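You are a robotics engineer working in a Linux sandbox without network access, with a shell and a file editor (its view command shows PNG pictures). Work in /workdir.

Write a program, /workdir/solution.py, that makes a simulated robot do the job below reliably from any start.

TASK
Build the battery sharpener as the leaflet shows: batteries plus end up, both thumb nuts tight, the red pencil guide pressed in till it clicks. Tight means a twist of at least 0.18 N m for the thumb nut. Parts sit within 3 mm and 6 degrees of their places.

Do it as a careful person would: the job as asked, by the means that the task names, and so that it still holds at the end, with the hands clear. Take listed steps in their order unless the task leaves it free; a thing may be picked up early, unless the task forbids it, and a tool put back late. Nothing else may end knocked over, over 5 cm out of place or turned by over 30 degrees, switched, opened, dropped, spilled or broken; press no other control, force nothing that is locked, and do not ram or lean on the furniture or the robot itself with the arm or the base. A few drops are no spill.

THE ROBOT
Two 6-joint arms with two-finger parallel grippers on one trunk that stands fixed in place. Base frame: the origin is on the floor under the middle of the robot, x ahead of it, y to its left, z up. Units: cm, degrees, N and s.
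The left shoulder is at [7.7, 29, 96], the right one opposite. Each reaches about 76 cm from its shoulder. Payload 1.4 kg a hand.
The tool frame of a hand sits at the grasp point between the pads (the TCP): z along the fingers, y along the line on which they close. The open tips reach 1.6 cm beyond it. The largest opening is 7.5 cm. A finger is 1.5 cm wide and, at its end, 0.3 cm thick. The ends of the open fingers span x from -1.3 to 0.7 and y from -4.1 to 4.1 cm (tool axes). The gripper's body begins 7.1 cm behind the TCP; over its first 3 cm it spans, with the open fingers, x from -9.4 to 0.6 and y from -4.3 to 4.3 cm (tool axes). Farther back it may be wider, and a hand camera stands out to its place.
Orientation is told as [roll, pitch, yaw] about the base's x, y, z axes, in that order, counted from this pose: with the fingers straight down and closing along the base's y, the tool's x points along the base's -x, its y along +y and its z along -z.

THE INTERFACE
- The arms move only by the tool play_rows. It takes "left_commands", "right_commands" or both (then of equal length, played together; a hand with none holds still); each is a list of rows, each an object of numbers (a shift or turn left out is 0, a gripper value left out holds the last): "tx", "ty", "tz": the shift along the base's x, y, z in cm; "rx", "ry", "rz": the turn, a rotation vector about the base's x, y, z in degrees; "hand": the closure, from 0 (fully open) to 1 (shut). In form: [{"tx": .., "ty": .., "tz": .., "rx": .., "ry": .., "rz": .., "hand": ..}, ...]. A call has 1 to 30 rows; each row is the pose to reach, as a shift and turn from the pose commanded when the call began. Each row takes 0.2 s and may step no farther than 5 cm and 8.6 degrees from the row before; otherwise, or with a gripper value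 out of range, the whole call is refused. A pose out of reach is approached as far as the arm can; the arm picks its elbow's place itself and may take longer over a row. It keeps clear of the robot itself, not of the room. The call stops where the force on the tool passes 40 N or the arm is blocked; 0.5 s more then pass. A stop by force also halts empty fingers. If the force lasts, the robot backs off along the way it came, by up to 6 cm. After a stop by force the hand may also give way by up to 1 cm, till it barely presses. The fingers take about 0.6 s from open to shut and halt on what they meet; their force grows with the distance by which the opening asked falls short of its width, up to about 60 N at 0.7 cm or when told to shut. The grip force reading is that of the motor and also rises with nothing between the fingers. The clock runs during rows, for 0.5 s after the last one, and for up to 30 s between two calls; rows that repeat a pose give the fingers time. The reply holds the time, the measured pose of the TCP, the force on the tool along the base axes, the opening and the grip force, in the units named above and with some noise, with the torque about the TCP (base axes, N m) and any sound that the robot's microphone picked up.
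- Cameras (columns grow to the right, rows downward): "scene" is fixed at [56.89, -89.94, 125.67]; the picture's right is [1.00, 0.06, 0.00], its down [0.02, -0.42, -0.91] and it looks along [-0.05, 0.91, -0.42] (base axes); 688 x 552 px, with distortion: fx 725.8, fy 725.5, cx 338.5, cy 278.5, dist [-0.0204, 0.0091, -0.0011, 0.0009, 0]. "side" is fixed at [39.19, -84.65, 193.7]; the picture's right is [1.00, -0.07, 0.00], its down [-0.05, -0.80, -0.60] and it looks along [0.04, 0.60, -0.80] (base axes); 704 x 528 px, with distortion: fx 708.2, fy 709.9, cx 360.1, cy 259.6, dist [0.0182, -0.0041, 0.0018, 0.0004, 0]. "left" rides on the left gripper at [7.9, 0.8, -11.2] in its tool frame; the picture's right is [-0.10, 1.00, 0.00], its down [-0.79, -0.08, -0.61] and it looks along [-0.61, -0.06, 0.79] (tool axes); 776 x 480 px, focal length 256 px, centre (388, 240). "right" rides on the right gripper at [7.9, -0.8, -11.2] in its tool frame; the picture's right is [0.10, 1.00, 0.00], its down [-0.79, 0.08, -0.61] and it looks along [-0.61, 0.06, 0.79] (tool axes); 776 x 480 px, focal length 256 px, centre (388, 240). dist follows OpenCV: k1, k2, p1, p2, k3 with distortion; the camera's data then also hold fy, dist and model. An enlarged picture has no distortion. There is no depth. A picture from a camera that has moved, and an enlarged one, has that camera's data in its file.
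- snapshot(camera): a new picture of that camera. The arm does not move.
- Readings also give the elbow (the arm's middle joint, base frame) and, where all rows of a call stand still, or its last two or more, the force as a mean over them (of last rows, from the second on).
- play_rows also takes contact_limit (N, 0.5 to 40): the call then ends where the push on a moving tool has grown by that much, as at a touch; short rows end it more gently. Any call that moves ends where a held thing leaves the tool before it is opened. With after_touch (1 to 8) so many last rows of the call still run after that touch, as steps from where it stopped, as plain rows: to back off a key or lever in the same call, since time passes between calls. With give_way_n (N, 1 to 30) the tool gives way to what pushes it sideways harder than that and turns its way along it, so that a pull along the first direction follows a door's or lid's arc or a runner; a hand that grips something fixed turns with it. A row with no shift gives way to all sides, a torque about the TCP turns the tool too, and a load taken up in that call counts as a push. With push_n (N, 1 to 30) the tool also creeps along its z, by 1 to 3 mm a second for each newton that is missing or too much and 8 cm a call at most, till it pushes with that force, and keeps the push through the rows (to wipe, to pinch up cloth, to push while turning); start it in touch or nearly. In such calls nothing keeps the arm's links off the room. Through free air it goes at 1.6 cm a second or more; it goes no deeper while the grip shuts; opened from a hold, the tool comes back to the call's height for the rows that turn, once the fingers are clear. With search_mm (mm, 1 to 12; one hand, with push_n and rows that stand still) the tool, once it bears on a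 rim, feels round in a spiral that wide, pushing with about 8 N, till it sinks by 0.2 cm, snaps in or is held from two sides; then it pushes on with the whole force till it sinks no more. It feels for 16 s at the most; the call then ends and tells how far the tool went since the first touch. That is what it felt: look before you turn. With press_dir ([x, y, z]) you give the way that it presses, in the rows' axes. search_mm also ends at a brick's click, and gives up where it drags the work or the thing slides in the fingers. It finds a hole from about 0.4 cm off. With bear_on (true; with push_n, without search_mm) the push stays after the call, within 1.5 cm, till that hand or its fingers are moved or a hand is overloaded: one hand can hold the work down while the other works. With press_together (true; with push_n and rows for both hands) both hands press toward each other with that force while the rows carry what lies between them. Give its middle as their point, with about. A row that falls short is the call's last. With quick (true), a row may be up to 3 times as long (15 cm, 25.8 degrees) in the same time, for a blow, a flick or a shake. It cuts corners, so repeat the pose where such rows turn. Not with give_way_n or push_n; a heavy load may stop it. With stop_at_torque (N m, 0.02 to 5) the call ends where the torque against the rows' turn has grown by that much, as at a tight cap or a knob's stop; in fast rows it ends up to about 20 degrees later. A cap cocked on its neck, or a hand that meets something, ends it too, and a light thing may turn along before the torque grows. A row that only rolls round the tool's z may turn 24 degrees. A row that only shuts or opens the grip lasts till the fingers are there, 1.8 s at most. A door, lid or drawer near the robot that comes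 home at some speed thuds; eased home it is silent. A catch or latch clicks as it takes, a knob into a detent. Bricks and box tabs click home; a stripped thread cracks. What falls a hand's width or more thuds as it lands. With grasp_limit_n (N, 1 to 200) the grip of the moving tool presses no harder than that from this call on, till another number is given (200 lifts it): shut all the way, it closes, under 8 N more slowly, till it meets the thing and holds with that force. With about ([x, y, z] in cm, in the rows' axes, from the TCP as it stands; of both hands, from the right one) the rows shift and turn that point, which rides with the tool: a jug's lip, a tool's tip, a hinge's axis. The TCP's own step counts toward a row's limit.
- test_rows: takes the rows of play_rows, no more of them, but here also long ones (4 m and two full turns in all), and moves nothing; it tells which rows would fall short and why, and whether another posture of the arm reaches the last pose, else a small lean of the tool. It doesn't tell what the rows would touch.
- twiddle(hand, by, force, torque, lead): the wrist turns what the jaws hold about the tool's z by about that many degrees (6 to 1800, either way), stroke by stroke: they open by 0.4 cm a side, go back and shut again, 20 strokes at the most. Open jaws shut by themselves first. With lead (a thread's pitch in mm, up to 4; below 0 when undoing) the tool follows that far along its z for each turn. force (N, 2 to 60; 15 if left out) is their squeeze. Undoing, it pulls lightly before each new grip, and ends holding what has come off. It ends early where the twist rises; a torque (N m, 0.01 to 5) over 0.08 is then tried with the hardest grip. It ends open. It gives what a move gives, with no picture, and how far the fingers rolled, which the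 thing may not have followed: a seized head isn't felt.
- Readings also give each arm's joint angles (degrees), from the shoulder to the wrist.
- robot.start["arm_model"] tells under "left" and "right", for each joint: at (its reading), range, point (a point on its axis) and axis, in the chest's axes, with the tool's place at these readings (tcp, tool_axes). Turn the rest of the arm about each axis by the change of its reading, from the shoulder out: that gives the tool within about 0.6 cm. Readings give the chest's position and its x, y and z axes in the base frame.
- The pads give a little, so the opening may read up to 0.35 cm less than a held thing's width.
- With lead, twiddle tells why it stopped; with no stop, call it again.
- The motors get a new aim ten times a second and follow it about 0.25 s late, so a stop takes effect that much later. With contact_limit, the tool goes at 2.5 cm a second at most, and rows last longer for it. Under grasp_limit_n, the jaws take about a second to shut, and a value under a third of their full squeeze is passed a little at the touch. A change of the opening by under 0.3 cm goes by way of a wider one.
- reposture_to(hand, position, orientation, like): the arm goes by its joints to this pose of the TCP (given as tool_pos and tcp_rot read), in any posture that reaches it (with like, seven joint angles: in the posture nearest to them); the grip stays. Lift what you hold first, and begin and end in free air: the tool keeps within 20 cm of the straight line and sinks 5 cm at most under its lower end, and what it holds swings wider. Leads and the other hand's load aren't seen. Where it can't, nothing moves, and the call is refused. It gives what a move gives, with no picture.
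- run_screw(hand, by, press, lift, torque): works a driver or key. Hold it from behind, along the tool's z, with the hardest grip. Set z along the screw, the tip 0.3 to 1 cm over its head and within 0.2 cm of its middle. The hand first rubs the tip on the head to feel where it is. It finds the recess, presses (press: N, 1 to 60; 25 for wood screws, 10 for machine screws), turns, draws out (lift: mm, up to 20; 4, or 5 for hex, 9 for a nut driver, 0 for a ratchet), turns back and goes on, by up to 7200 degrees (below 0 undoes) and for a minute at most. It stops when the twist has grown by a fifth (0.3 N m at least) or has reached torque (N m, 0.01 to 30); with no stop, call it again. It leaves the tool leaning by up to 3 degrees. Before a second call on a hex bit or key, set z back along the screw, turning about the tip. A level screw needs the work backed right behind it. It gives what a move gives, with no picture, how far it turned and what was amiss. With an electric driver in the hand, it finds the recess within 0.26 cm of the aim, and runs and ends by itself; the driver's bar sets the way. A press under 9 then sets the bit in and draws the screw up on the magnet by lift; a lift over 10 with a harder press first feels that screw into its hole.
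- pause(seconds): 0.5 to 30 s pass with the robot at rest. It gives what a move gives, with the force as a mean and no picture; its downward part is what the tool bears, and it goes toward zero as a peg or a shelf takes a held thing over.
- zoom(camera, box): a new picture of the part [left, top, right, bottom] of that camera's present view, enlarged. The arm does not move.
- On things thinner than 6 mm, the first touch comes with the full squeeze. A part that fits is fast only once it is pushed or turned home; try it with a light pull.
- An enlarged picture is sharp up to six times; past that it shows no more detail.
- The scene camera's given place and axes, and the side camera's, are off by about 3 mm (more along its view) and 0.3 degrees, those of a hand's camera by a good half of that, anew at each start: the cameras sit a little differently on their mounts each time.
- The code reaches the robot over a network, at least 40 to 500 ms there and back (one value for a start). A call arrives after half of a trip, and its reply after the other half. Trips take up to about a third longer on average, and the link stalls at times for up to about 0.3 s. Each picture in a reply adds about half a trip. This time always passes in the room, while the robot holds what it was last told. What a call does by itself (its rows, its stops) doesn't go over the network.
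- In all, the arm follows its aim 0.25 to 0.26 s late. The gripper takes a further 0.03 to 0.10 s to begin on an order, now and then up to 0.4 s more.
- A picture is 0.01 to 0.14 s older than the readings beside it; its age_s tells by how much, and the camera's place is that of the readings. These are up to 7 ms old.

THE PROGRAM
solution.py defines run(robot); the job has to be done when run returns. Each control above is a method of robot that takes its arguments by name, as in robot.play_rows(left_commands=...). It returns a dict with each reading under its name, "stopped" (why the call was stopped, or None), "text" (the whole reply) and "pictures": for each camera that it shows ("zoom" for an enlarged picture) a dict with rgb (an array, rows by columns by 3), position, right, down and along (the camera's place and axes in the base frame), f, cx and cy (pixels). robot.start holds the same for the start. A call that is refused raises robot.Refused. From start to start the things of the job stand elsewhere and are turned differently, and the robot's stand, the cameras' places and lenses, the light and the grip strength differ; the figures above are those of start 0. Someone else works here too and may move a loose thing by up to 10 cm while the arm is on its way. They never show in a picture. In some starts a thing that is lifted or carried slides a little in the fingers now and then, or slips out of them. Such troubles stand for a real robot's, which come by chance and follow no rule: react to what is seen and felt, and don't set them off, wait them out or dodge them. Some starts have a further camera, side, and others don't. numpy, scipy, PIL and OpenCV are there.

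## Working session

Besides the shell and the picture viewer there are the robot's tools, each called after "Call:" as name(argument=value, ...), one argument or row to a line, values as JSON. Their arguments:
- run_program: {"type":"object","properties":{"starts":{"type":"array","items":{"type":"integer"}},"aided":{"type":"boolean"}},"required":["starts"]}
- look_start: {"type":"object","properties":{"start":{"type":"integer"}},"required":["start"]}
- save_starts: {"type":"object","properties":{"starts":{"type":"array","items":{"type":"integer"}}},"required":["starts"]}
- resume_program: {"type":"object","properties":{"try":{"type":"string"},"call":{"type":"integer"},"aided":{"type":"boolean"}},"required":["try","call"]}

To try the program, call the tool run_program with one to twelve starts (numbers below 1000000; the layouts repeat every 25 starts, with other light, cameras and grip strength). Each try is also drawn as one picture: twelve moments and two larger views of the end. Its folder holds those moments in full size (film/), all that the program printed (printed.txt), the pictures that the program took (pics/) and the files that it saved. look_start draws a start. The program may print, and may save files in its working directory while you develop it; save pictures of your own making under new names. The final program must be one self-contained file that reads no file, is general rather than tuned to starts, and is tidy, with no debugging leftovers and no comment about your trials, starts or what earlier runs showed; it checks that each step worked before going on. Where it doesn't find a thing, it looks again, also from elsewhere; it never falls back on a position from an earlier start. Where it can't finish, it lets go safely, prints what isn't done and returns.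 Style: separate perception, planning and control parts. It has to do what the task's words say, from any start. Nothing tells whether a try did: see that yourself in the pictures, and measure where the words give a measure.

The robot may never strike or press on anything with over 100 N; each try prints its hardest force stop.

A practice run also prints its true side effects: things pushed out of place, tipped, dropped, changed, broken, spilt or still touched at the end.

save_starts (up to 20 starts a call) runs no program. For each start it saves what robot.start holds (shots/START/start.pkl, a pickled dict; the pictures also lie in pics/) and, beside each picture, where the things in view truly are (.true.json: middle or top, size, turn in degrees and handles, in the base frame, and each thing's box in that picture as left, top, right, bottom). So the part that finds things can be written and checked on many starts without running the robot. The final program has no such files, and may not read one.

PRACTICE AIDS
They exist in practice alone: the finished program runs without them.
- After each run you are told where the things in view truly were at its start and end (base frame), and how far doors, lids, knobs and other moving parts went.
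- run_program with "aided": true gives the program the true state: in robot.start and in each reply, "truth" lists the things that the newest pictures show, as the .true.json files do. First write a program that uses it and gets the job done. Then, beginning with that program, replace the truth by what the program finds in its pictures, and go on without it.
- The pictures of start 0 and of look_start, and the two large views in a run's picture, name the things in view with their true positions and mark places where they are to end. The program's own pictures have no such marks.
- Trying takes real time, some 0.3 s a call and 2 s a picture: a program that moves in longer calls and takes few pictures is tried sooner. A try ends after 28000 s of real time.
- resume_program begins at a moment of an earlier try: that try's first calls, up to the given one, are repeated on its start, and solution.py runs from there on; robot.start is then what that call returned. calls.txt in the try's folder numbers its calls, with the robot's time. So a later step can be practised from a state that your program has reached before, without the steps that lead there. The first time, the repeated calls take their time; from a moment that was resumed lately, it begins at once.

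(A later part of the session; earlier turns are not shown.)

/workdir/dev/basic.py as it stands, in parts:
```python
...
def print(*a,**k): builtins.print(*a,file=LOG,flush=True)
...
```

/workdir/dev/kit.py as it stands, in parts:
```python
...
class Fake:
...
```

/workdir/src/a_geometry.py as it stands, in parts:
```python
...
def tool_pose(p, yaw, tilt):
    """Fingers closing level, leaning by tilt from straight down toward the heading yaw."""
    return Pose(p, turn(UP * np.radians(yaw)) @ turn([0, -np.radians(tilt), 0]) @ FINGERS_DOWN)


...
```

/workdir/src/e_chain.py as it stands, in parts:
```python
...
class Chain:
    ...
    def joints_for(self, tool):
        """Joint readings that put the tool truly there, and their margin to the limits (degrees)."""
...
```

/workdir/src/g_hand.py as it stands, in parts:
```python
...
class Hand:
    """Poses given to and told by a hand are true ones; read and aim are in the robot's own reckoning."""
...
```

```bash
cd /workdir; cat dev/kit.py dev/harness.py dev/brief.sh dev/mont.py dev/util.py; cat /tmp/p.py; ls shots shots/0 shots/0/pics; cat dev/bundle.py
```

```text
"""Development helpers: logging, overlays, world seeded from the truth."""
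import os
os.environ.setdefault('OMP_NUM_THREADS','1');os.environ.setdefault('OPENBLAS_NUM_THREADS','1')
import sys;sys.path[:0]=['/workdir/src','/workdir/dev']
import builtins,pickle,time,json,glob,ctypes
try:
    _c=ctypes.CDLL('libc.so.6');_c.mallopt(-1,1<<28);_c.mallopt(-3,1<<25)
except Exception: pass
import numpy as np
from PIL import Image
np.set_printoptions(precision=2,suppress=True,linewidth=250)
T0=time.time();LOG=[None];COUNT=[0];CALLS=[0]
def log(*a):
    builtins.print('[%4d c%d]'%(time.time()-T0,CALLS[0]),*[('%.2f'%x if isinstance(x,(float,np.floating)) else x) for x in a],file=LOG[0] or sys.stdout,flush=True)
def trace(h,goal,n,opt):
    e=goal.twist_to(h.pose)
    snd=[l for l in h.text.split('\n') if 'sound' in l.lower() or 'click' in l.lower() or 'thud' in l.lower()]
    log('   .',h.side[0],n,'to',goal.p,'err',e[:3],'%.1fdeg'%np.degrees(np.linalg.norm(e[3:])),'F',h.force.round(0),'T',h.torque,'w',h.opening,opt or '',h.stopped or '',snd or '')
def show(tag,view,bodies,others=()):
    from c_vision import outline
    im=(255*(view.rgb/255)**.7).astype(np.uint8)
    for b in bodies:
        l=outline(view,[b],[o for o in [*bodies,*others] if o is not b],b.pose.p,5)
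        for u,v in np.rint(l.pixels).astype(int): im[v,u]=(255,255,0)
    COUNT[0]+=1;os.makedirs('ov',exist_ok=True)
    Image.fromarray(im[::-1,::-1] if im.shape[1]==776 else im).save('ov/%03d_%s.jpg'%(COUNT[0],tag.replace(' ','_')),quality=90)
    return COUNT[0]
builtins.log=log;builtins.trace=trace;builtins.show=show
class Counting:
    def __init__(s,robot): s._r=robot;s.start=robot.start;s.Refused=robot.Refused;s.last=robot.start
    def __getattr__(s,k):
        f=getattr(s._r,k)
        def g(**kw):
            r=f(**kw);CALLS[0]+=1;s.last=r;return r
        return g
KIND={'sharpener base':'base','sharpener hood':'hood'}
def truth_of(st):
    T={}
    for f in glob.glob('/workdir/shots/%d/pics/*.true.json'%st):
        for t in json.load(open(f))['things']: T[t['name'],tuple(t['centre'])]=t
    return list(T.values())
def bodies_of(truth):
    from b_models import Body,upright
    return [Body(KIND.get(t['name'],t['name']),upright([*t['centre'][:2],t['foot_top_z'][0]],t['yaw'])) for t in truth]
class Fake:
    Refused=Exception
    def __init__(s,st): s.start=pickle.load(open('/workdir/shots/%d/start.pkl'%st,'rb'))
from kit import *
import kit,traceback
from h_job import *
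def seed(b,robot,st):
    w=b.world;w.things=bodies_of(truth_of(st))
    m=w.loose('motor')[0];w.things.append(Body('motor block',upright([*m.pose.p[:2],74],0)))
    P=np.array([t.pose.p[:2] for t in w.things]);n=-direction({0:42,9:-3,3:-3}[st])[:2]
    w.table_edges=np.array([[*n,-(P@n).max()-6]])
    w.things.append(Body('pencil guide',upright([*GUIDE[st],74])))
    E=pickle.load(open('/workdir/dev/errors.pkl','rb'))
    for h in b.hands: h.chain.errors=E[st,h.side]
GUIDE={0:(19.4,24.2),9:(44.2,33.5),3:(29.7,23.9)}
def save(b,k):
    pickle.dump(dict(k=k,world=b.world,hands=[{a:v for a,v in h.__dict__.items() if a!='robot'} for h in b.hands],calls=CALLS[0]),open('state_%02d.pkl'%k,'wb'))
    log('#### saved before step',k,'at call',CALLS[0])
def go(robot,steps,resume=None):
    LOG[0]=open('log.txt','a');st=int(os.getcwd().split('start')[-1].split('_')[0]);robot=Counting(robot)
    if resume:
        S=pickle.load(open(resume,'rb'));b=Builder.__new__(Builder);b.robot=robot;b.world=S['world'];b.hands=[];CALLS[0]=S['calls']
        for d in S['hands']:
            h=Hand.__new__(Hand);h.__dict__.update(d);h.robot=robot;b.hands.append(h)
    else:
        b=Builder(robot);seed(b,robot,st)
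    try:
        for k in steps:
            save(b,k);b.do_step(STEPS[k])
        save(b,k+1)
    except Exception: log(traceback.format_exc());print(traceback.format_exc()[-300:])
    return b
#!/bin/bash
# brief.sh run [from_call]
grep -v "^\[.*\]    \. " $1/log.txt | grep -v "held \|standing\|####" | sed -e 's/base shift \[[^]]*\]//' | awk -v f=${2:-0} '{c=$0; sub(/^\[ *[0-9]+ c/,"",c); if (c+0>=f || $0 !~ /^\[/) print}' | cut -c1-${3:-150}
#!/usr/bin/env python3
import sys,glob
from PIL import Image,ImageDraw
# usage: mont.py out cols scale files...
out,cols,sc=sys.argv[1],int(sys.argv[2]),float(sys.argv[3])
fs=sys.argv[4:]
ims=[Image.open(f).convert('RGB') for f in fs]
ims=[im.resize((int(im.width*sc),int(im.height*sc)),Image.LANCZOS) for im in ims]
w=max(i.width for i in ims);h=max(i.height for i in ims)
W=Image.new('RGB',(w*cols,h*((len(ims)+cols-1)//cols)))
for i,im in enumerate(ims):
    ImageDraw.Draw(im).text((3,3),fs[i].split('/')[-1][:-4],fill=(255,255,0))
    W.paste(im,((i%cols)*w,(i//cols)*h))
W.save(out)
import json,numpy as np,glob,os
from PIL import Image
def load(path):
    d=json.load(open(path[:-4]+'.json'))
    p={k:(np.array(v) if isinstance(v,list) else v) for k,v in d.items()}
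    p['rgb']=np.array(Image.open(path).convert('RGB'));return p
def ray(p,u,v):
    return p['along']+p['right']*(u-p['cx'])/p['f']+p['down']*(v-p['cy'])/p['f']
def onz(p,u,v,z):
    d=ray(p,u,v);return p['position']+d*(z-p['position'][2])/d[2]
def height(p,u,v,xy):
    d=ray(p,u,v);t=((xy[:2]-p['position'][:2])@d[:2])/(d[:2]@d[:2]);return (p['position']+t*d)[2]
import sys;sys.path[:0]=['/workdir/dev']
from kit import *
from g_hand import *
for st in map(int,sys.argv[1:]):
    r=Fake(st);H=[Hand(r,s) for s in('left','right')];w=World();w.things=bodies_of(truth_of(st))
    m=w.loose('motor')[0];w.things.append(Body('motor block',upright([*m.pose.p[:2],74],0)))
    P=np.array([t.pose.p[:2] for t in w.things]);ax=unit(w.loose('hood')[0].pose.p-w.loose('gear deck')[0].pose.p);n=np.array([ax[1],-ax[0]]);n*=-np.sign(n[0])
    w.table_edges=np.array([[*n,-(P@n).max()-7]])
    print('START',st,'base',w.base.pose.p,w.base.pose.yaw,base_awkwardness(H,w.base.pose))
    for k,step in enumerate(STEPS[:-1]):
        t0=time.time()
        mv=plan_base_move(w,H,3)
        if mv: print('   base ->',mv.goal.p,round(mv.goal.yaw),'awk %.1f'%base_awkwardness(H,mv.goal),mv.hand.side,'cost %.1f'%mv.cost,np.round(yaw_and_tilt(w.base.pose@mv.grasp)),'%.1fs'%(time.time()-t0));w.put(w.base,mv.goal)
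        th=w.loose(step.kind)[0]
        for _ in range(3):
            t0=time.time();tr,direct=plan_fitting(w,H,th,step)
            if tr.cost==np.inf: print('  ',step.kind,'INFEASIBLE');w.put(th,w.base.pose@Pose(step.seat));break
            print('  ',step.kind,'' if direct else 'RELAY to %s'%tr.goal.p,tr.hand.side,'cost %.1f'%tr.cost,'pick',np.round(yaw_and_tilt(th.pose@tr.grasp)),'place',np.round(yaw_and_tilt(tr.goal@tr.grasp)),'drop',tr.drop,'%.1fs'%(time.time()-t0))
            w.put(th,tr.goal)
            if direct: break
        w.fitted.append(th)
shots:
0
1
10
11
12
2
3
4
5
6
7
8
9

shots/0:
pics
start.pkl

shots/0/pics:
000_left.json
000_left.png
000_left.true.json
000_right.json
000_right.png
000_right.true.json
000_scene.json
000_scene.png
000_scene.true.json
000_side.json
000_side.png
000_side.true.json
import sys;sys.path[:0]=['/workdir/src','/workdir/dev']
from dims import *
import util,json,glob
def rect(x0,x1,y,z):
    c=[(x1,y),(x0,y),(x0,-y),(x1,-y)];return [Line((*c[i-1],z),(*c[i],z)) for i in range(4)]
M={
'drive':(dict(root=2.38,tip=2.6,h=.6,r=.8,g=1.85,t=2.65,r2=.5,t2=3.3,a=.6,b=.3),lambda root,tip,h,r,g,t,r2,t2,a,b:[Teeth(N[0],root,tip,a,b,h),Rim(r,h),Rim(r,g),Rim(r-.02,t-.02),Teeth(N[0],root,tip,a,b,0),Flanks(r,h,t-.1),Flanks(r2,t,t2),Rim(r2,t)]),
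'idler':(dict(root=1.28,tip=1.5,h=.6,r=.65,t=1.7,bore=.33,a=.6,b=.3),lambda root,tip,h,r,t,bore,a,b:[Teeth(28,root,tip,a,b,h),Teeth(28,root,tip,a,b,0),Rim(r,h),Rim(r-.02,t-.02),Rim(bore,t),Flanks(r,h,t-.1)]),
'deck':(dict(x0=-6.4,x1=6.3,y=4.4,h=.3,hx=-1.9,hr=.86,px=-5.7,pr=.35,rx=4.9,ry=3.6,cx=3.9,cr=1.73,ct=1.8,ci=1.43,cz=1.7),lambda x0,x1,y,h,hx,hr,px,pr,rx,ry,cx,cr,ct,ci,cz:[*rect(x0,x1,y,h),*rect(x0,x1,y,0),Rim(hr,h,hx),Rim(pr,h,px),Rim(pr,h,rx,ry),Rim(pr,h,rx,-ry),Rim(cr,h,cx),Rim(cr-.02,ct-.02,cx),Rim(ci,cz,cx),Flanks(cr,h,ct-.1,cx)]),
'motor':(dict(r=1.4,z0=2.1,z1=5.7,z2=6.25,r3=.4,z3=6.4,r2=1.37),lambda r,z0,z1,z2,r3,z3,r2:[Flanks(r,2.3,6.1),Rim(r,z0),Rim(r,z1),Rim(r2,z2),Rim(r3,z3)]),
'cutter':(dict(r=1.28,z1=1,z2=4.4,z3=5.2,r2=.8,t=6,b1=.58,b2=.45,z4=5.87),lambda r,z1,z2,z3,r2,t,b1,b2,z4:[Rim(r,.03),Rim(r-.02,z1-.02),Flanks(r,.05,z1-.05),Rim(r,z2+.02),Rim(r-.02,z3-.02),Flanks(r,z2+.05,z3-.05),Rim(r2,z3),Rim(r2-.02,t-.02),Rim(b1,t),Rim(b2,z4),Flanks(r2,z3+.05,t-.05)]),
'cup':(dict(r=2.8,t=5.4,ri=2.52),lambda r,t,ri:[Rim(r,.03),Rim(r-.02,t-.02),Rim(ri,t-.02),Flanks(r,.05,t-.05)]),
'ring':(dict(r=2.8,z=.62,t=1.4,r0=2.45),lambda r,z,t,r0:[Rim(r,z),Rim(r-.02,t-.02),Flanks(r,z+.03,t-.05),Rim(r0,.03)]),
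'battery':(dict(r=1.31,z0=.15,z1=3.35,z2=4.65,r3=1.24,z3=4.8,r4=.35,t=5),lambda r,z0,z1,z2,r3,z3,r4,t:[Rim(r,z0),Rim(r,z1),Rim(r,z2),Rim(r3,z3),Rim(r4,t),Rim(r4,z3),Flanks(r,.2,4.6)]),
'nut':(dict(root=1.22,tip=1.3,t=1.5,z=.3,bore=.34,a=.65,b=.4),lambda root,tip,t,z,bore,a,b:[Teeth(30,root,tip,a,b,t),Teeth(30,root,tip,a,b,z),Rim(bore,t),Flanks(tip,z+.05,t-.05)]),
'hood':(dict(x=9.5,y=5,t=9.3,z=9.05,pr=.36,rx=2.4,ry=3.6,cx=-4.4,cr=1.8,ct=10.9,x2=9.5,y2=4.9,ci=1.0,cz=10.8),lambda x,y,t,z,pr,rx,ry,cx,cr,ct,x2,y2,ci,cz:[*frame(x,y,t),*frame(x,y,z),*frame(x2,y2,0),*posts(x2-.03,y2-.03,.2,9),Rim(pr,t,rx,ry),Rim(pr,t,rx,-ry),Rim(cr,t,cx),Rim(cr-.02,ct-.02,cx),Rim(ci,cz,cx),Flanks(cr,t,ct-.1,cx)]),
'base':(dict(x=9.45,y=4.95,h=1.45,x2=9.5,y2=5,h2=.35,p1=-8.2,p2=-4.4,p3=-.5,rx=2.4,ry=3.6,pr=.3,th=10.9,wx=6.6,wy=2.2,wr=1.66,wt=3.55,wi=1.34,wz=1.6,rr=.3,wi2=3.4),lambda x,y,h,x2,y2,h2,p1,p2,p3,rx,ry,pr,th,wx,wy,wr,wt,wi,wz,rr,wi2:[*frame(x,y,h),*frame(x2,y2,h2),Flanks(pr,1.7,4,p1),Flanks(pr,1.7,3,p2),Flanks(pr,1.7,2.9,p3),*[e for s in(1,-1) for e in(Flanks(rr,1.7,10.7,rx,s*ry),Rim(rr,th,rx,s*ry),Rim(wr,wz,wx,s*wy),Rim(wr-.03,wt-.02,wx,s*wy),Rim(wi,wi2,wx,s*wy),Flanks(wr,1.5,3.4,wx,s*wy))]]),
'guide':(dict(r0=1,z1=1,r=1.4,t=1.9,b=.8),lambda r0,z1,r,t,b:[Rim(r0,.05),Flanks(r0,.1,z1-.05),Rim(r,z1+.02),Rim(r-.02,t-.02),Rim(b,t),Flanks(r,z1+.05,t-.05)]),
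}
N=[50]
def scene_items(name):
    T=json.load(open('/workdir/shots/0/pics/000_scene.true.json'))['things'];out=[]
    from hand0 import things
    TH=things(dict(truth=T))+[('guide',upright([GUIDE0[0],GUIDE0[1],74]),None)]
    for f in sorted(glob.glob('/workdir/runs/002_start0/pics/*_zoom.png'))[7:]:
        v=View.of(util.load(f))
        for n,P,s in TH:
            if n==name and v.shows(*v.project(P.p+UP),border=50): out.append((v,P,'scene'))
    return out
GUIDE0=(19.4,24.2)
def allpts(edges,pose,view,step):
    eye=pose.inverse()(view.pose.p);L=[edge_points(e,eye,step) for e in edges]
    return np.vstack([a for a,b in L]),np.vstack([b for a,b in L]),np.concatenate([np.full(len(a),i) for i,(a,b) in enumerate(L)])
def bundle(name,items,fix=()):
    kind=K.get(name,name);p0,fn=M[name];p=dict(p0);keys=[k for k in p if k not in fix]
    SHAPES[kind]=SHAPES[kind]._replace(edges=fn(**p))
    poses=[];Q=[]
    for v,T,w in items:
        f,b=fitone(v,Body(kind,T),(.4,.4,.4,.007,.007,.1));poses.append(b.pose);Q.append(f.quality)
    n=len(keys);items=[i for i,q in zip(items,Q) if q>.3];poses=[i for i,q in zip(poses,Q) if q>.3]
    for it,reach in enumerate((6,5,4,3,3,3)):
        H=np.zeros((n+6*len(items),)*2);g=np.zeros(len(H));st_={}
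        H[:n,:n]+=np.eye(n)/.15**2;g[:n]+=np.array([p0[k]-p[k] for k in keys])/.15**2
        for j,(v,T,w) in enumerate(items):
            P=poses[j];step=3/v.scale_at(P.p);L,D,lab=allpts(fn(**p),P,v,step);W=P(L);px,z=v.project(W)
            keep=v.shows(px,z)&~hidden_from(v.pose.p,W,[Body(kind,P)],(),.08)
            al=v.project(W+.01*D@P.R.T)[0]-px;nr=np.c_[-al[:,1],al[:,0]];nr/=np.linalg.norm(nr,axis=1,keepdims=True)
            J=np.zeros((len(L),len(H)))
            for i,k in enumerate(keys):
                L2=allpts(fn(**{**p,k:p[k]+1e-5}),P,v,step)[0]
                if len(L2)==len(L): J[:,i]=((v.project(P(L2))[0]-px)*nr).sum(1)/1e-5
            for i in range(6): J[:,n+6*j+i]=((v.project(P.moved(np.eye(6)[i]*1e-5)(L))[0]-px)*nr).sum(1)/1e-5
            off,s=edge_peaks(v,Outline(W[keep],px[keep],nr[keep],0,0,0),reach)
            wv=s*np.exp(-.5*(off/(.5*reach))**2);k=wv.argmax(1);o=off[np.arange(len(k)),k];ww=wv.max(1)**2*.15
            J=J[keep];H+=J.T@(J*ww[:,None]);g+=J.T@(ww*o)
            sp=np.r_[[.15 if w=='hand' else .4]*3,.005,.005,1];sl=slice(n+6*j,n+6*j+6);H[sl,sl]+=np.diag(sp**-2);g[sl]+=P.twist_to(T)*sp**-2*[1,1,1,1,1,0]
            for l in np.unique(lab[keep]): st_.setdefault(l,[]).append(np.c_[o,wv.max(1)][lab[keep]==l])
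        x=np.linalg.solve(H,g)
        for i,k in enumerate(keys): p[k]+=x[i]
        poses=[P.moved(x[n+6*j:n+6*j+6]) for j,P in enumerate(poses)]
    sd=np.sqrt(np.diag(np.linalg.inv(H)))
    print(name,'q',np.round(Q,2),'\n  ',' '.join('%s=%.3f(%.3f)'%(k,p[k],sd[i]) for i,k in enumerate(keys)))
    print('   dz',np.round([P.p[2]-T.p[2] for P,(v,T,w) in zip(poses,items)],2),'hits',' '.join('%.2f'%np.mean(np.vstack(st_[l])[:,1]>.3) for l in sorted(st_)))
    SHAPES[kind]=SHAPES[kind]._replace(edges=fn(**p))
    return [(v,Body(kind,P)) for P,(v,T,w) in zip(poses,items)]
def crop(v,b,W=520,Hh=400):
    im=draw(v,[b],spacing=4);l=outline(v,[b],[],b.pose.p);lo,hi=l.pixels.min(0),l.pixels.max(0);c=(lo+hi)/2;s=max((hi-lo)/[W,Hh])*1.15
    im=Image.fromarray(im).crop(tuple(np.r_[c-s*np.array([W,Hh])/2,c+s*np.array([W,Hh])/2].astype(int))).resize((W,Hh),Image.LANCZOS)
    return np.array(im)[::-1,::-1] if v.size[0]==776 else np.array(im)
if __name__=='__main__':
    D=loadall();rows=[]
    for name in sys.argv[1:]:
        if name.startswith('N'): N[0]=int(name[1:]);continue
        items=[(View.of(d['pic'],d['cam']),d['T'],'hand') for d in D if d['name']==name and 'test' not in d and not(name=='idler' and d['run'][-1]=='9')]+scene_items(name)
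        R=bundle(name,items);rows.append(np.hstack([crop(*R[i%len(R)]) for i in (0,-3,-1)]))
    Image.fromarray(np.vstack(rows)).save('/tmp/a.png')
```

View /workdir/start0/pics/000_scene.png

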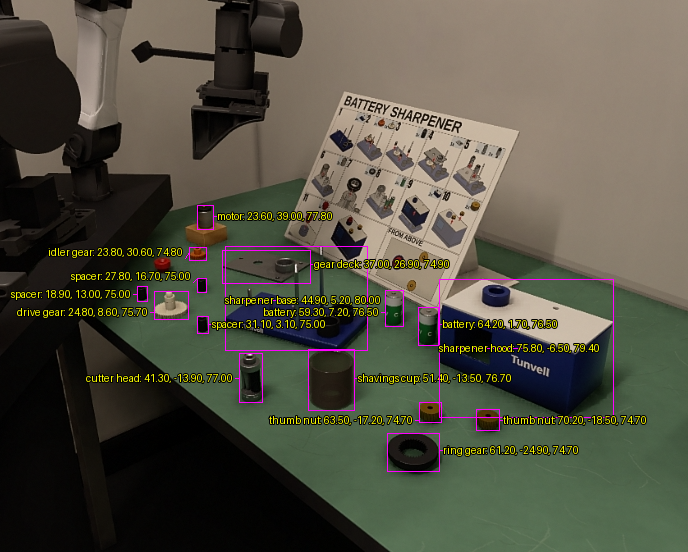

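```bash
cd /workdir; python3 dev/mont.py /tmp/m.png 3 0.9 shots/{1,2,3,4,5,6,7,8,9}/pics/000_scene.png; for i in 0 1 2 3 4 5 6 7 8 9 10 11 12; do echo -n "$i: "; ls shots/$i/pics/*.png | xargs -n1 basename | tr '\n' ' '; echo; done; ls runs/008_start3 runs/008_start3/film | head -60
```

```text
0: 000_left.png 000_right.png 000_scene.png 000_side.png 
1: 000_left.png 000_right.png 000_scene.png 000_side.png 
2: 000_left.png 000_right.png 000_scene.png 000_side.png 
3: 000_left.png 000_right.png 000_scene.png 000_side.png 
4: 000_left.png 000_right.png 000_scene.png 000_side.png 
5: 000_left.png 000_right.png 000_scene.png 000_side.png 
6: 000_left.png 000_right.png 000_scene.png 000_side.png 
7: 000_left.png 000_right.png 000_scene.png 000_side.png 
8: 000_left.png 000_right.png 000_scene.png 000_side.png 
9: 000_left.png 000_right.png 000_scene.png 000_side.png 
10: 000_left.png 000_right.png 000_scene.png 000_side.png 
11: 000_left.png 000_right.png 000_scene.png 000_side.png 
12: 000_left.png 000_right.png 000_scene.png 000_side.png 
runs/008_start3:
calls.txt
film
film.png
log.txt
ov
pics
printed.txt
solution.py
state_00.pkl
state_01.pkl
state_02.pkl
state_03.pkl
state_04.pkl
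state_05.pkl
state_06.pkl

runs/008_start3/film:
00_0s.png
01_28s.png
02_45s.png
03_71s.png
04_91s.png
05_118s.png
06_143s.png
07_183s.png
08_221s.png
09_282s.png
10_340s.png
11_419s.png
```

View /tmp/m.png

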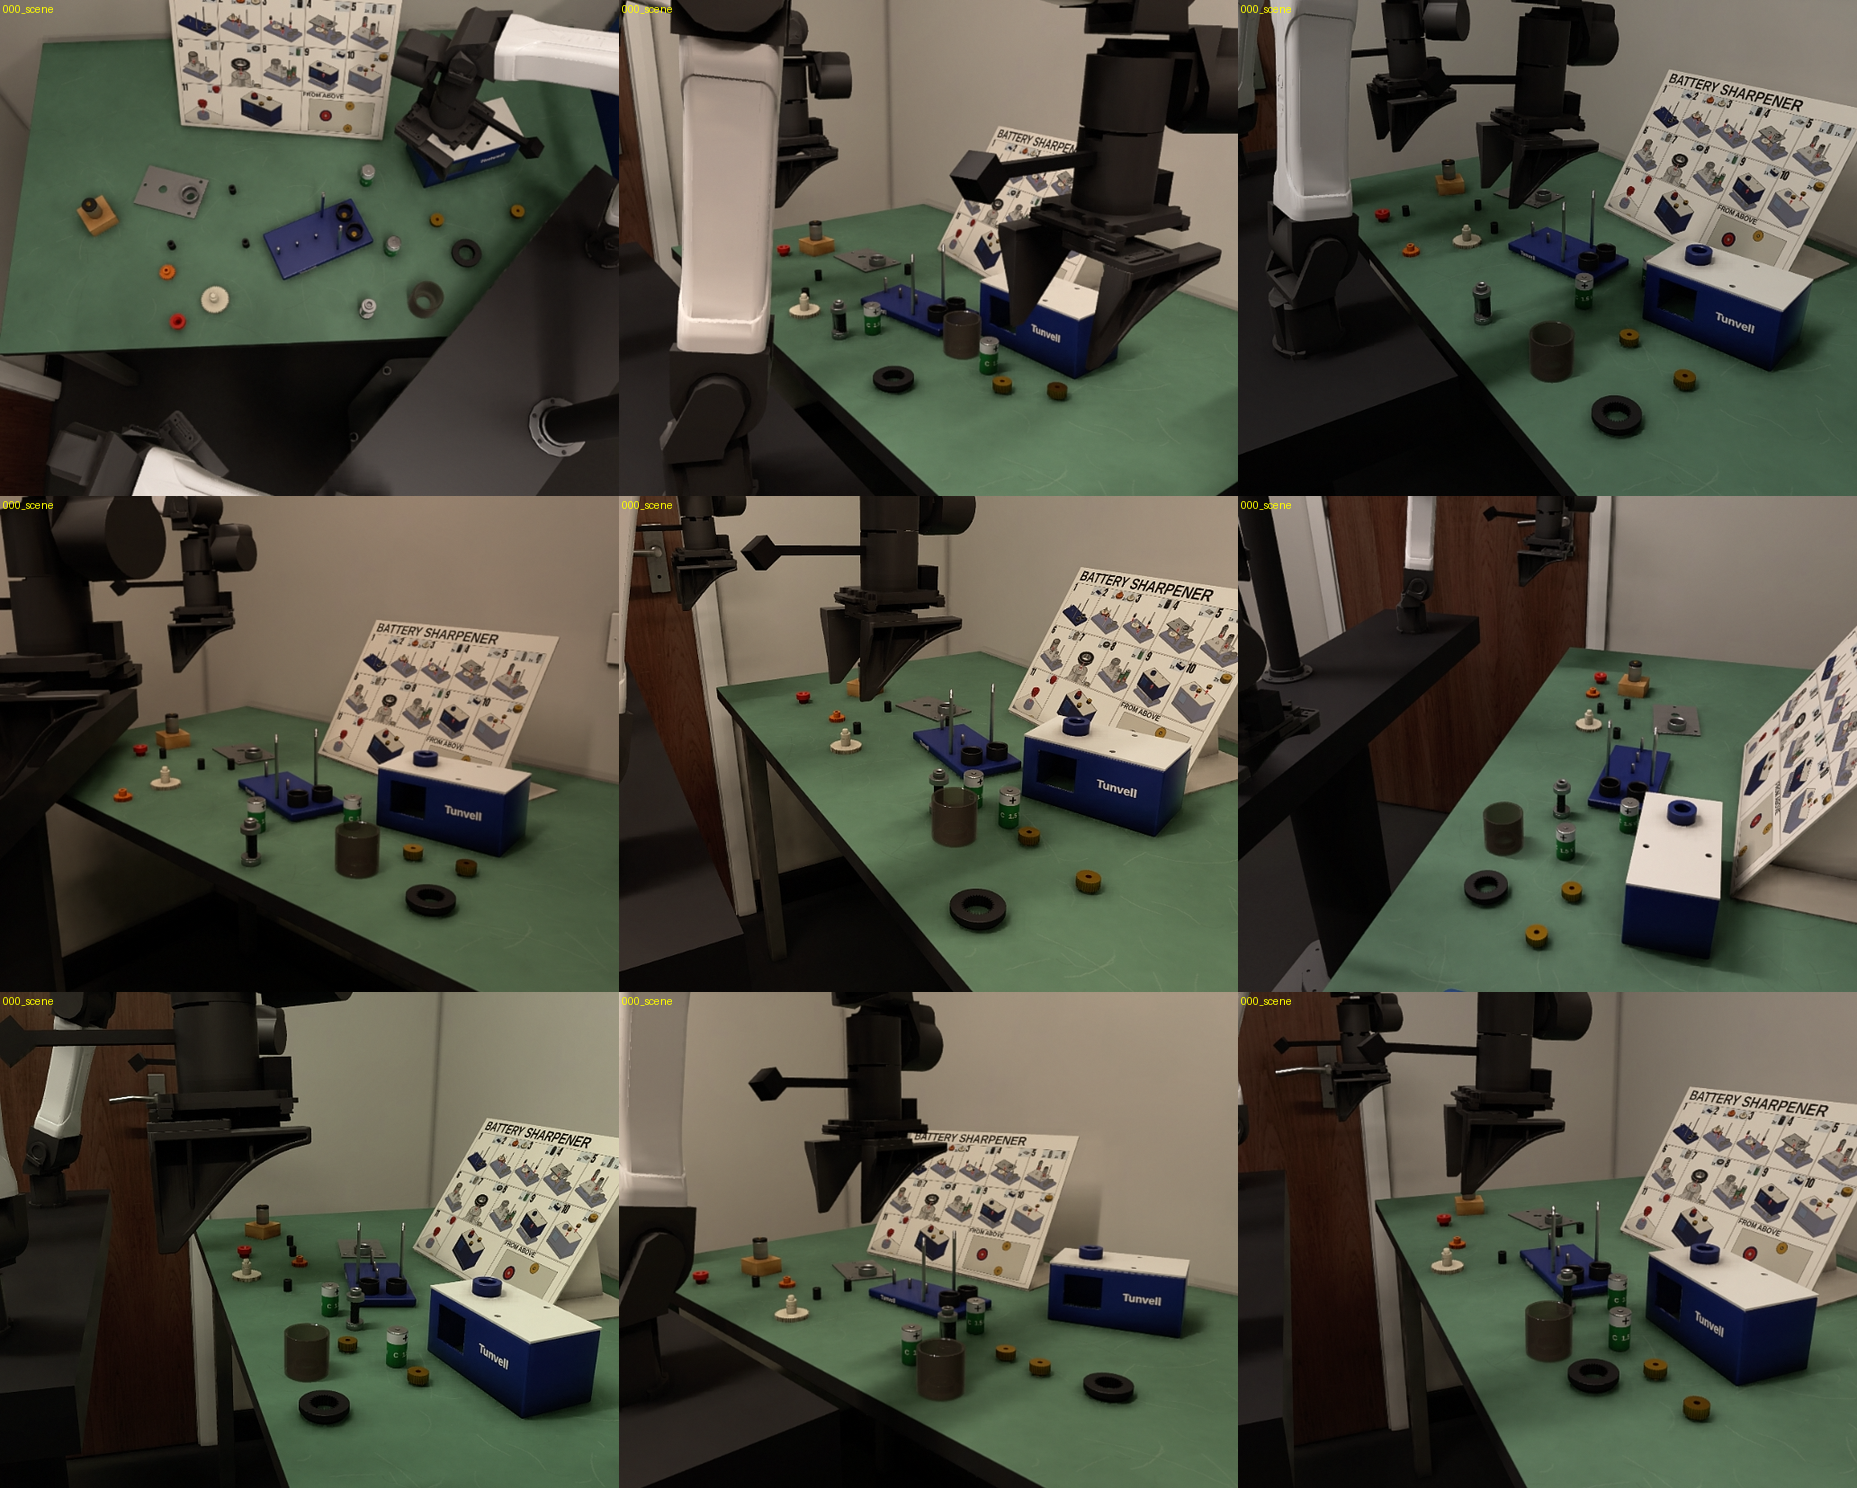

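```bash
cd /workdir; cat dev/layouts.py; ls runs/002_start0/pics | head -40; tail -5 runs/008_start3/calls.txt | cut -c1-300; cat runs/008_start3/printed.txt | head
```

```text
import sys;sys.path[:0]=['/workdir/src','/workdir/dev']
from e_chain import *
import json,glob,pickle
from PIL import Image,ImageDraw
S=4;ims=[]
for st in range(13):
    T={}
    for f in glob.glob('shots/%d/pics/*.true.json'%st):
        for t in json.load(open(f))['things']: T[t['name'],tuple(t['centre'])]=t
    im=Image.new('RGB',(130*S//1-120,90*S),'white');d=ImageDraw.Draw(im)
    X=lambda p:((50-p[1])*S*1.0,(90-p[0])*S)
    s=pickle.load(open('shots/%d/start.pkl'%st,'rb'))
    for side in('left','right'):
        f=Chain(s,side).foot
        for r in(1,46,55,61): d.ellipse([*X(f[:2]+r),*X(f[:2]-r)],outline='lightgrey')
    for t in T.values():
        P=upright(t['centre'],t['yaw']);a,b=np.array(t['size'][:2])/2
        if a>5: d.polygon([X(P([i*a,j*b,0])) for i,j in((1,1),(1,-1),(-1,-1),(-1,1))],outline='blue')
        else: d.ellipse([*X(P.p[:2]+a),*X(P.p[:2]-a)],outline='red')
        d.text(X(P.p),t['name'].split()[-1 if 'sharp' in t['name'] else 0][:3],fill='black')
    d.text((2,2),str(st)+' '+str(f.round(1)),fill='black');d.rectangle([0,0,im.width-1,im.height-1],outline='black');ims.append(im)
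W=Image.new('RGB',(ims[0].width*4,ims[0].height*4),'white')
for i,im in enumerate(ims): W.paste(im,(i%4*im.width,i//4*im.height))
W.save('/tmp/a.png')
000_left.json
000_left.png
000_right.json
000_right.png
000_scene.json
000_scene.png
000_side.json
000_side.png
001_zoom.json
001_zoom.png
002_zoom.json
002_zoom.png
003_zoom.json
003_zoom.png
004_zoom.json
004_zoom.png
005_zoom.json
005_zoom.png
006_zoom.json
006_zoom.png
007_zoom.json
007_zoom.png
008_zoom.json
008_zoom.png
009_zoom.json
009_zoom.png
010_zoom.json
010_zoom.png
011_zoom.json
011_zoom.png
012_zoom.json
012_zoom.png
013_zoom.json
013_zoom.png
014_zoom.json
014_zoom.png
251 414.4 s play_rows
252 414.5 s zoom
253 414.6 s zoom
254 416.4 s play_rows
255 419.4 s play_rows
```

```bash
cd /workdir; cat > /tmp/q.py <<'E'
import sys;sys.path[:0]=['/workdir/dev']
from kit import *
from g_hand import *
r=Fake(3);h=Hand(r,'left');print(np.degrees(h.chain.limits),h.chain.links,h.chain.tip,h.chain.foot)
print(r.start.keys());print(r.start['text'][:1500])
for reach in (30,35,40,45,50,55):
  for tilt in (0,10,20,30):
    ok=[y for y in range(-180,180,5) if h.chain.joints_for(tool_pose(h.chain.foot*(1,1,0)+(reach,0,86.5),y,tilt))[1]>4]
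    print(reach,tilt,(ok[0],ok[-1],len(ok)) if ok else None)
E
python3 /tmp/q.py; ls runs/002_start0/pics | tail -5; python3 dev/mont.py /tmp/m.png 2 1 runs/002_start0/pics/00{1,2,3,4,5,6}_zoom.png
```

```text
[[-173.02  147.98]
 [ -88.    118.  ]
 [   0.    161.23]
 [ -74.24  101.76]
 [ -88.     88.  ]
 [-117.99  118.01]] [ 2.   26.4  25.22  7.4 ] [ 4.4  -0.01 16.63] [ 6.01 30.01 96.01]
dict_keys(['stopped', 'text', 'time', 'left_tool_pos', 'left_tcp_rot', 'left_ft_force', 'left_torque', 'left_grip_width', 'left_grasp_force', 'left_joint angles', 'left_elbow', 'right_tool_pos', 'right_tcp_rot', 'right_ft_force', 'right_torque', 'right_grip_width', 'right_grasp_force', 'right_joint angles', 'right_elbow', 'chest position', 'chest axes', 'pictures', 'arm_model'])
time: 0.0
left_tool_pos: [27.09, 4.14, 96.08]
left_tcp_rot: [0.0, -0.3, -0.2]
left_ft_force: [-0.6, 0.2, 1.0]
left_torque: [-0.03, -0.01, -0.04]
left_grip_width: 7.53
left_grasp_force: 0.1
left_joint angles: [45.5, 20.0, 0.0, 85.3, 74.5, 90.2, 45.3]
left_elbow: [13.54, 22.17, 120.84]
right_tool_pos: [30.66, -25.0, 96.1]
right_tcp_rot: [0.4, -0.4, 0.1]
right_ft_force: [0.1, -0.7, 0.1]
right_torque: [0.03, -0.03, -0.01]
right_grip_width: 7.5
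right_grasp_force: 0.1
right_joint angles: [9.6, 4.7, 0.0, 104.0, 70.9, 89.7, 9.5]
right_elbow: [9.96, -29.16, 122.04]
chest position: [0.0, 0.01, 96.01]
chest axes: [[1.0, -0.0004, 0.0], [0.0004, 1.0, 0.0], [0.0, 0.0, 1.0]]
30 0 (-120, 120, 49)
30 10 (-115, 115, 47)
30 20 (-105, 105, 43)
30 30 (-100, 100, 41)
35 0 (-120, 120, 49)
35 10 (-115, 115, 47)
35 20 (-110, 110, 45)
35 30 (-100, 100, 41)
40 0 (-115, 115, 47)
40 10 (-115, 115, 47)
40 20 (-110, 110, 45)
40 30 (-105, 105, 43)
45 0 (-115, 115, 47)
45 10 (-115, 115, 47)
45 20 (-110, 110, 45)
45 30 (-105, 105, 43)
50 0 (-115, 115, 14)
50 10 (-115, 115, 47)
50 20 (-90, 90, 37)
50 30 (-85, 85, 35)
55 0 None
55 10 None
55 20 (-25, 25, 11)
55 30 (-60, 60, 25)
012_zoom.png
013_zoom.json
013_zoom.png
014_zoom.json
014_zoom.png
```

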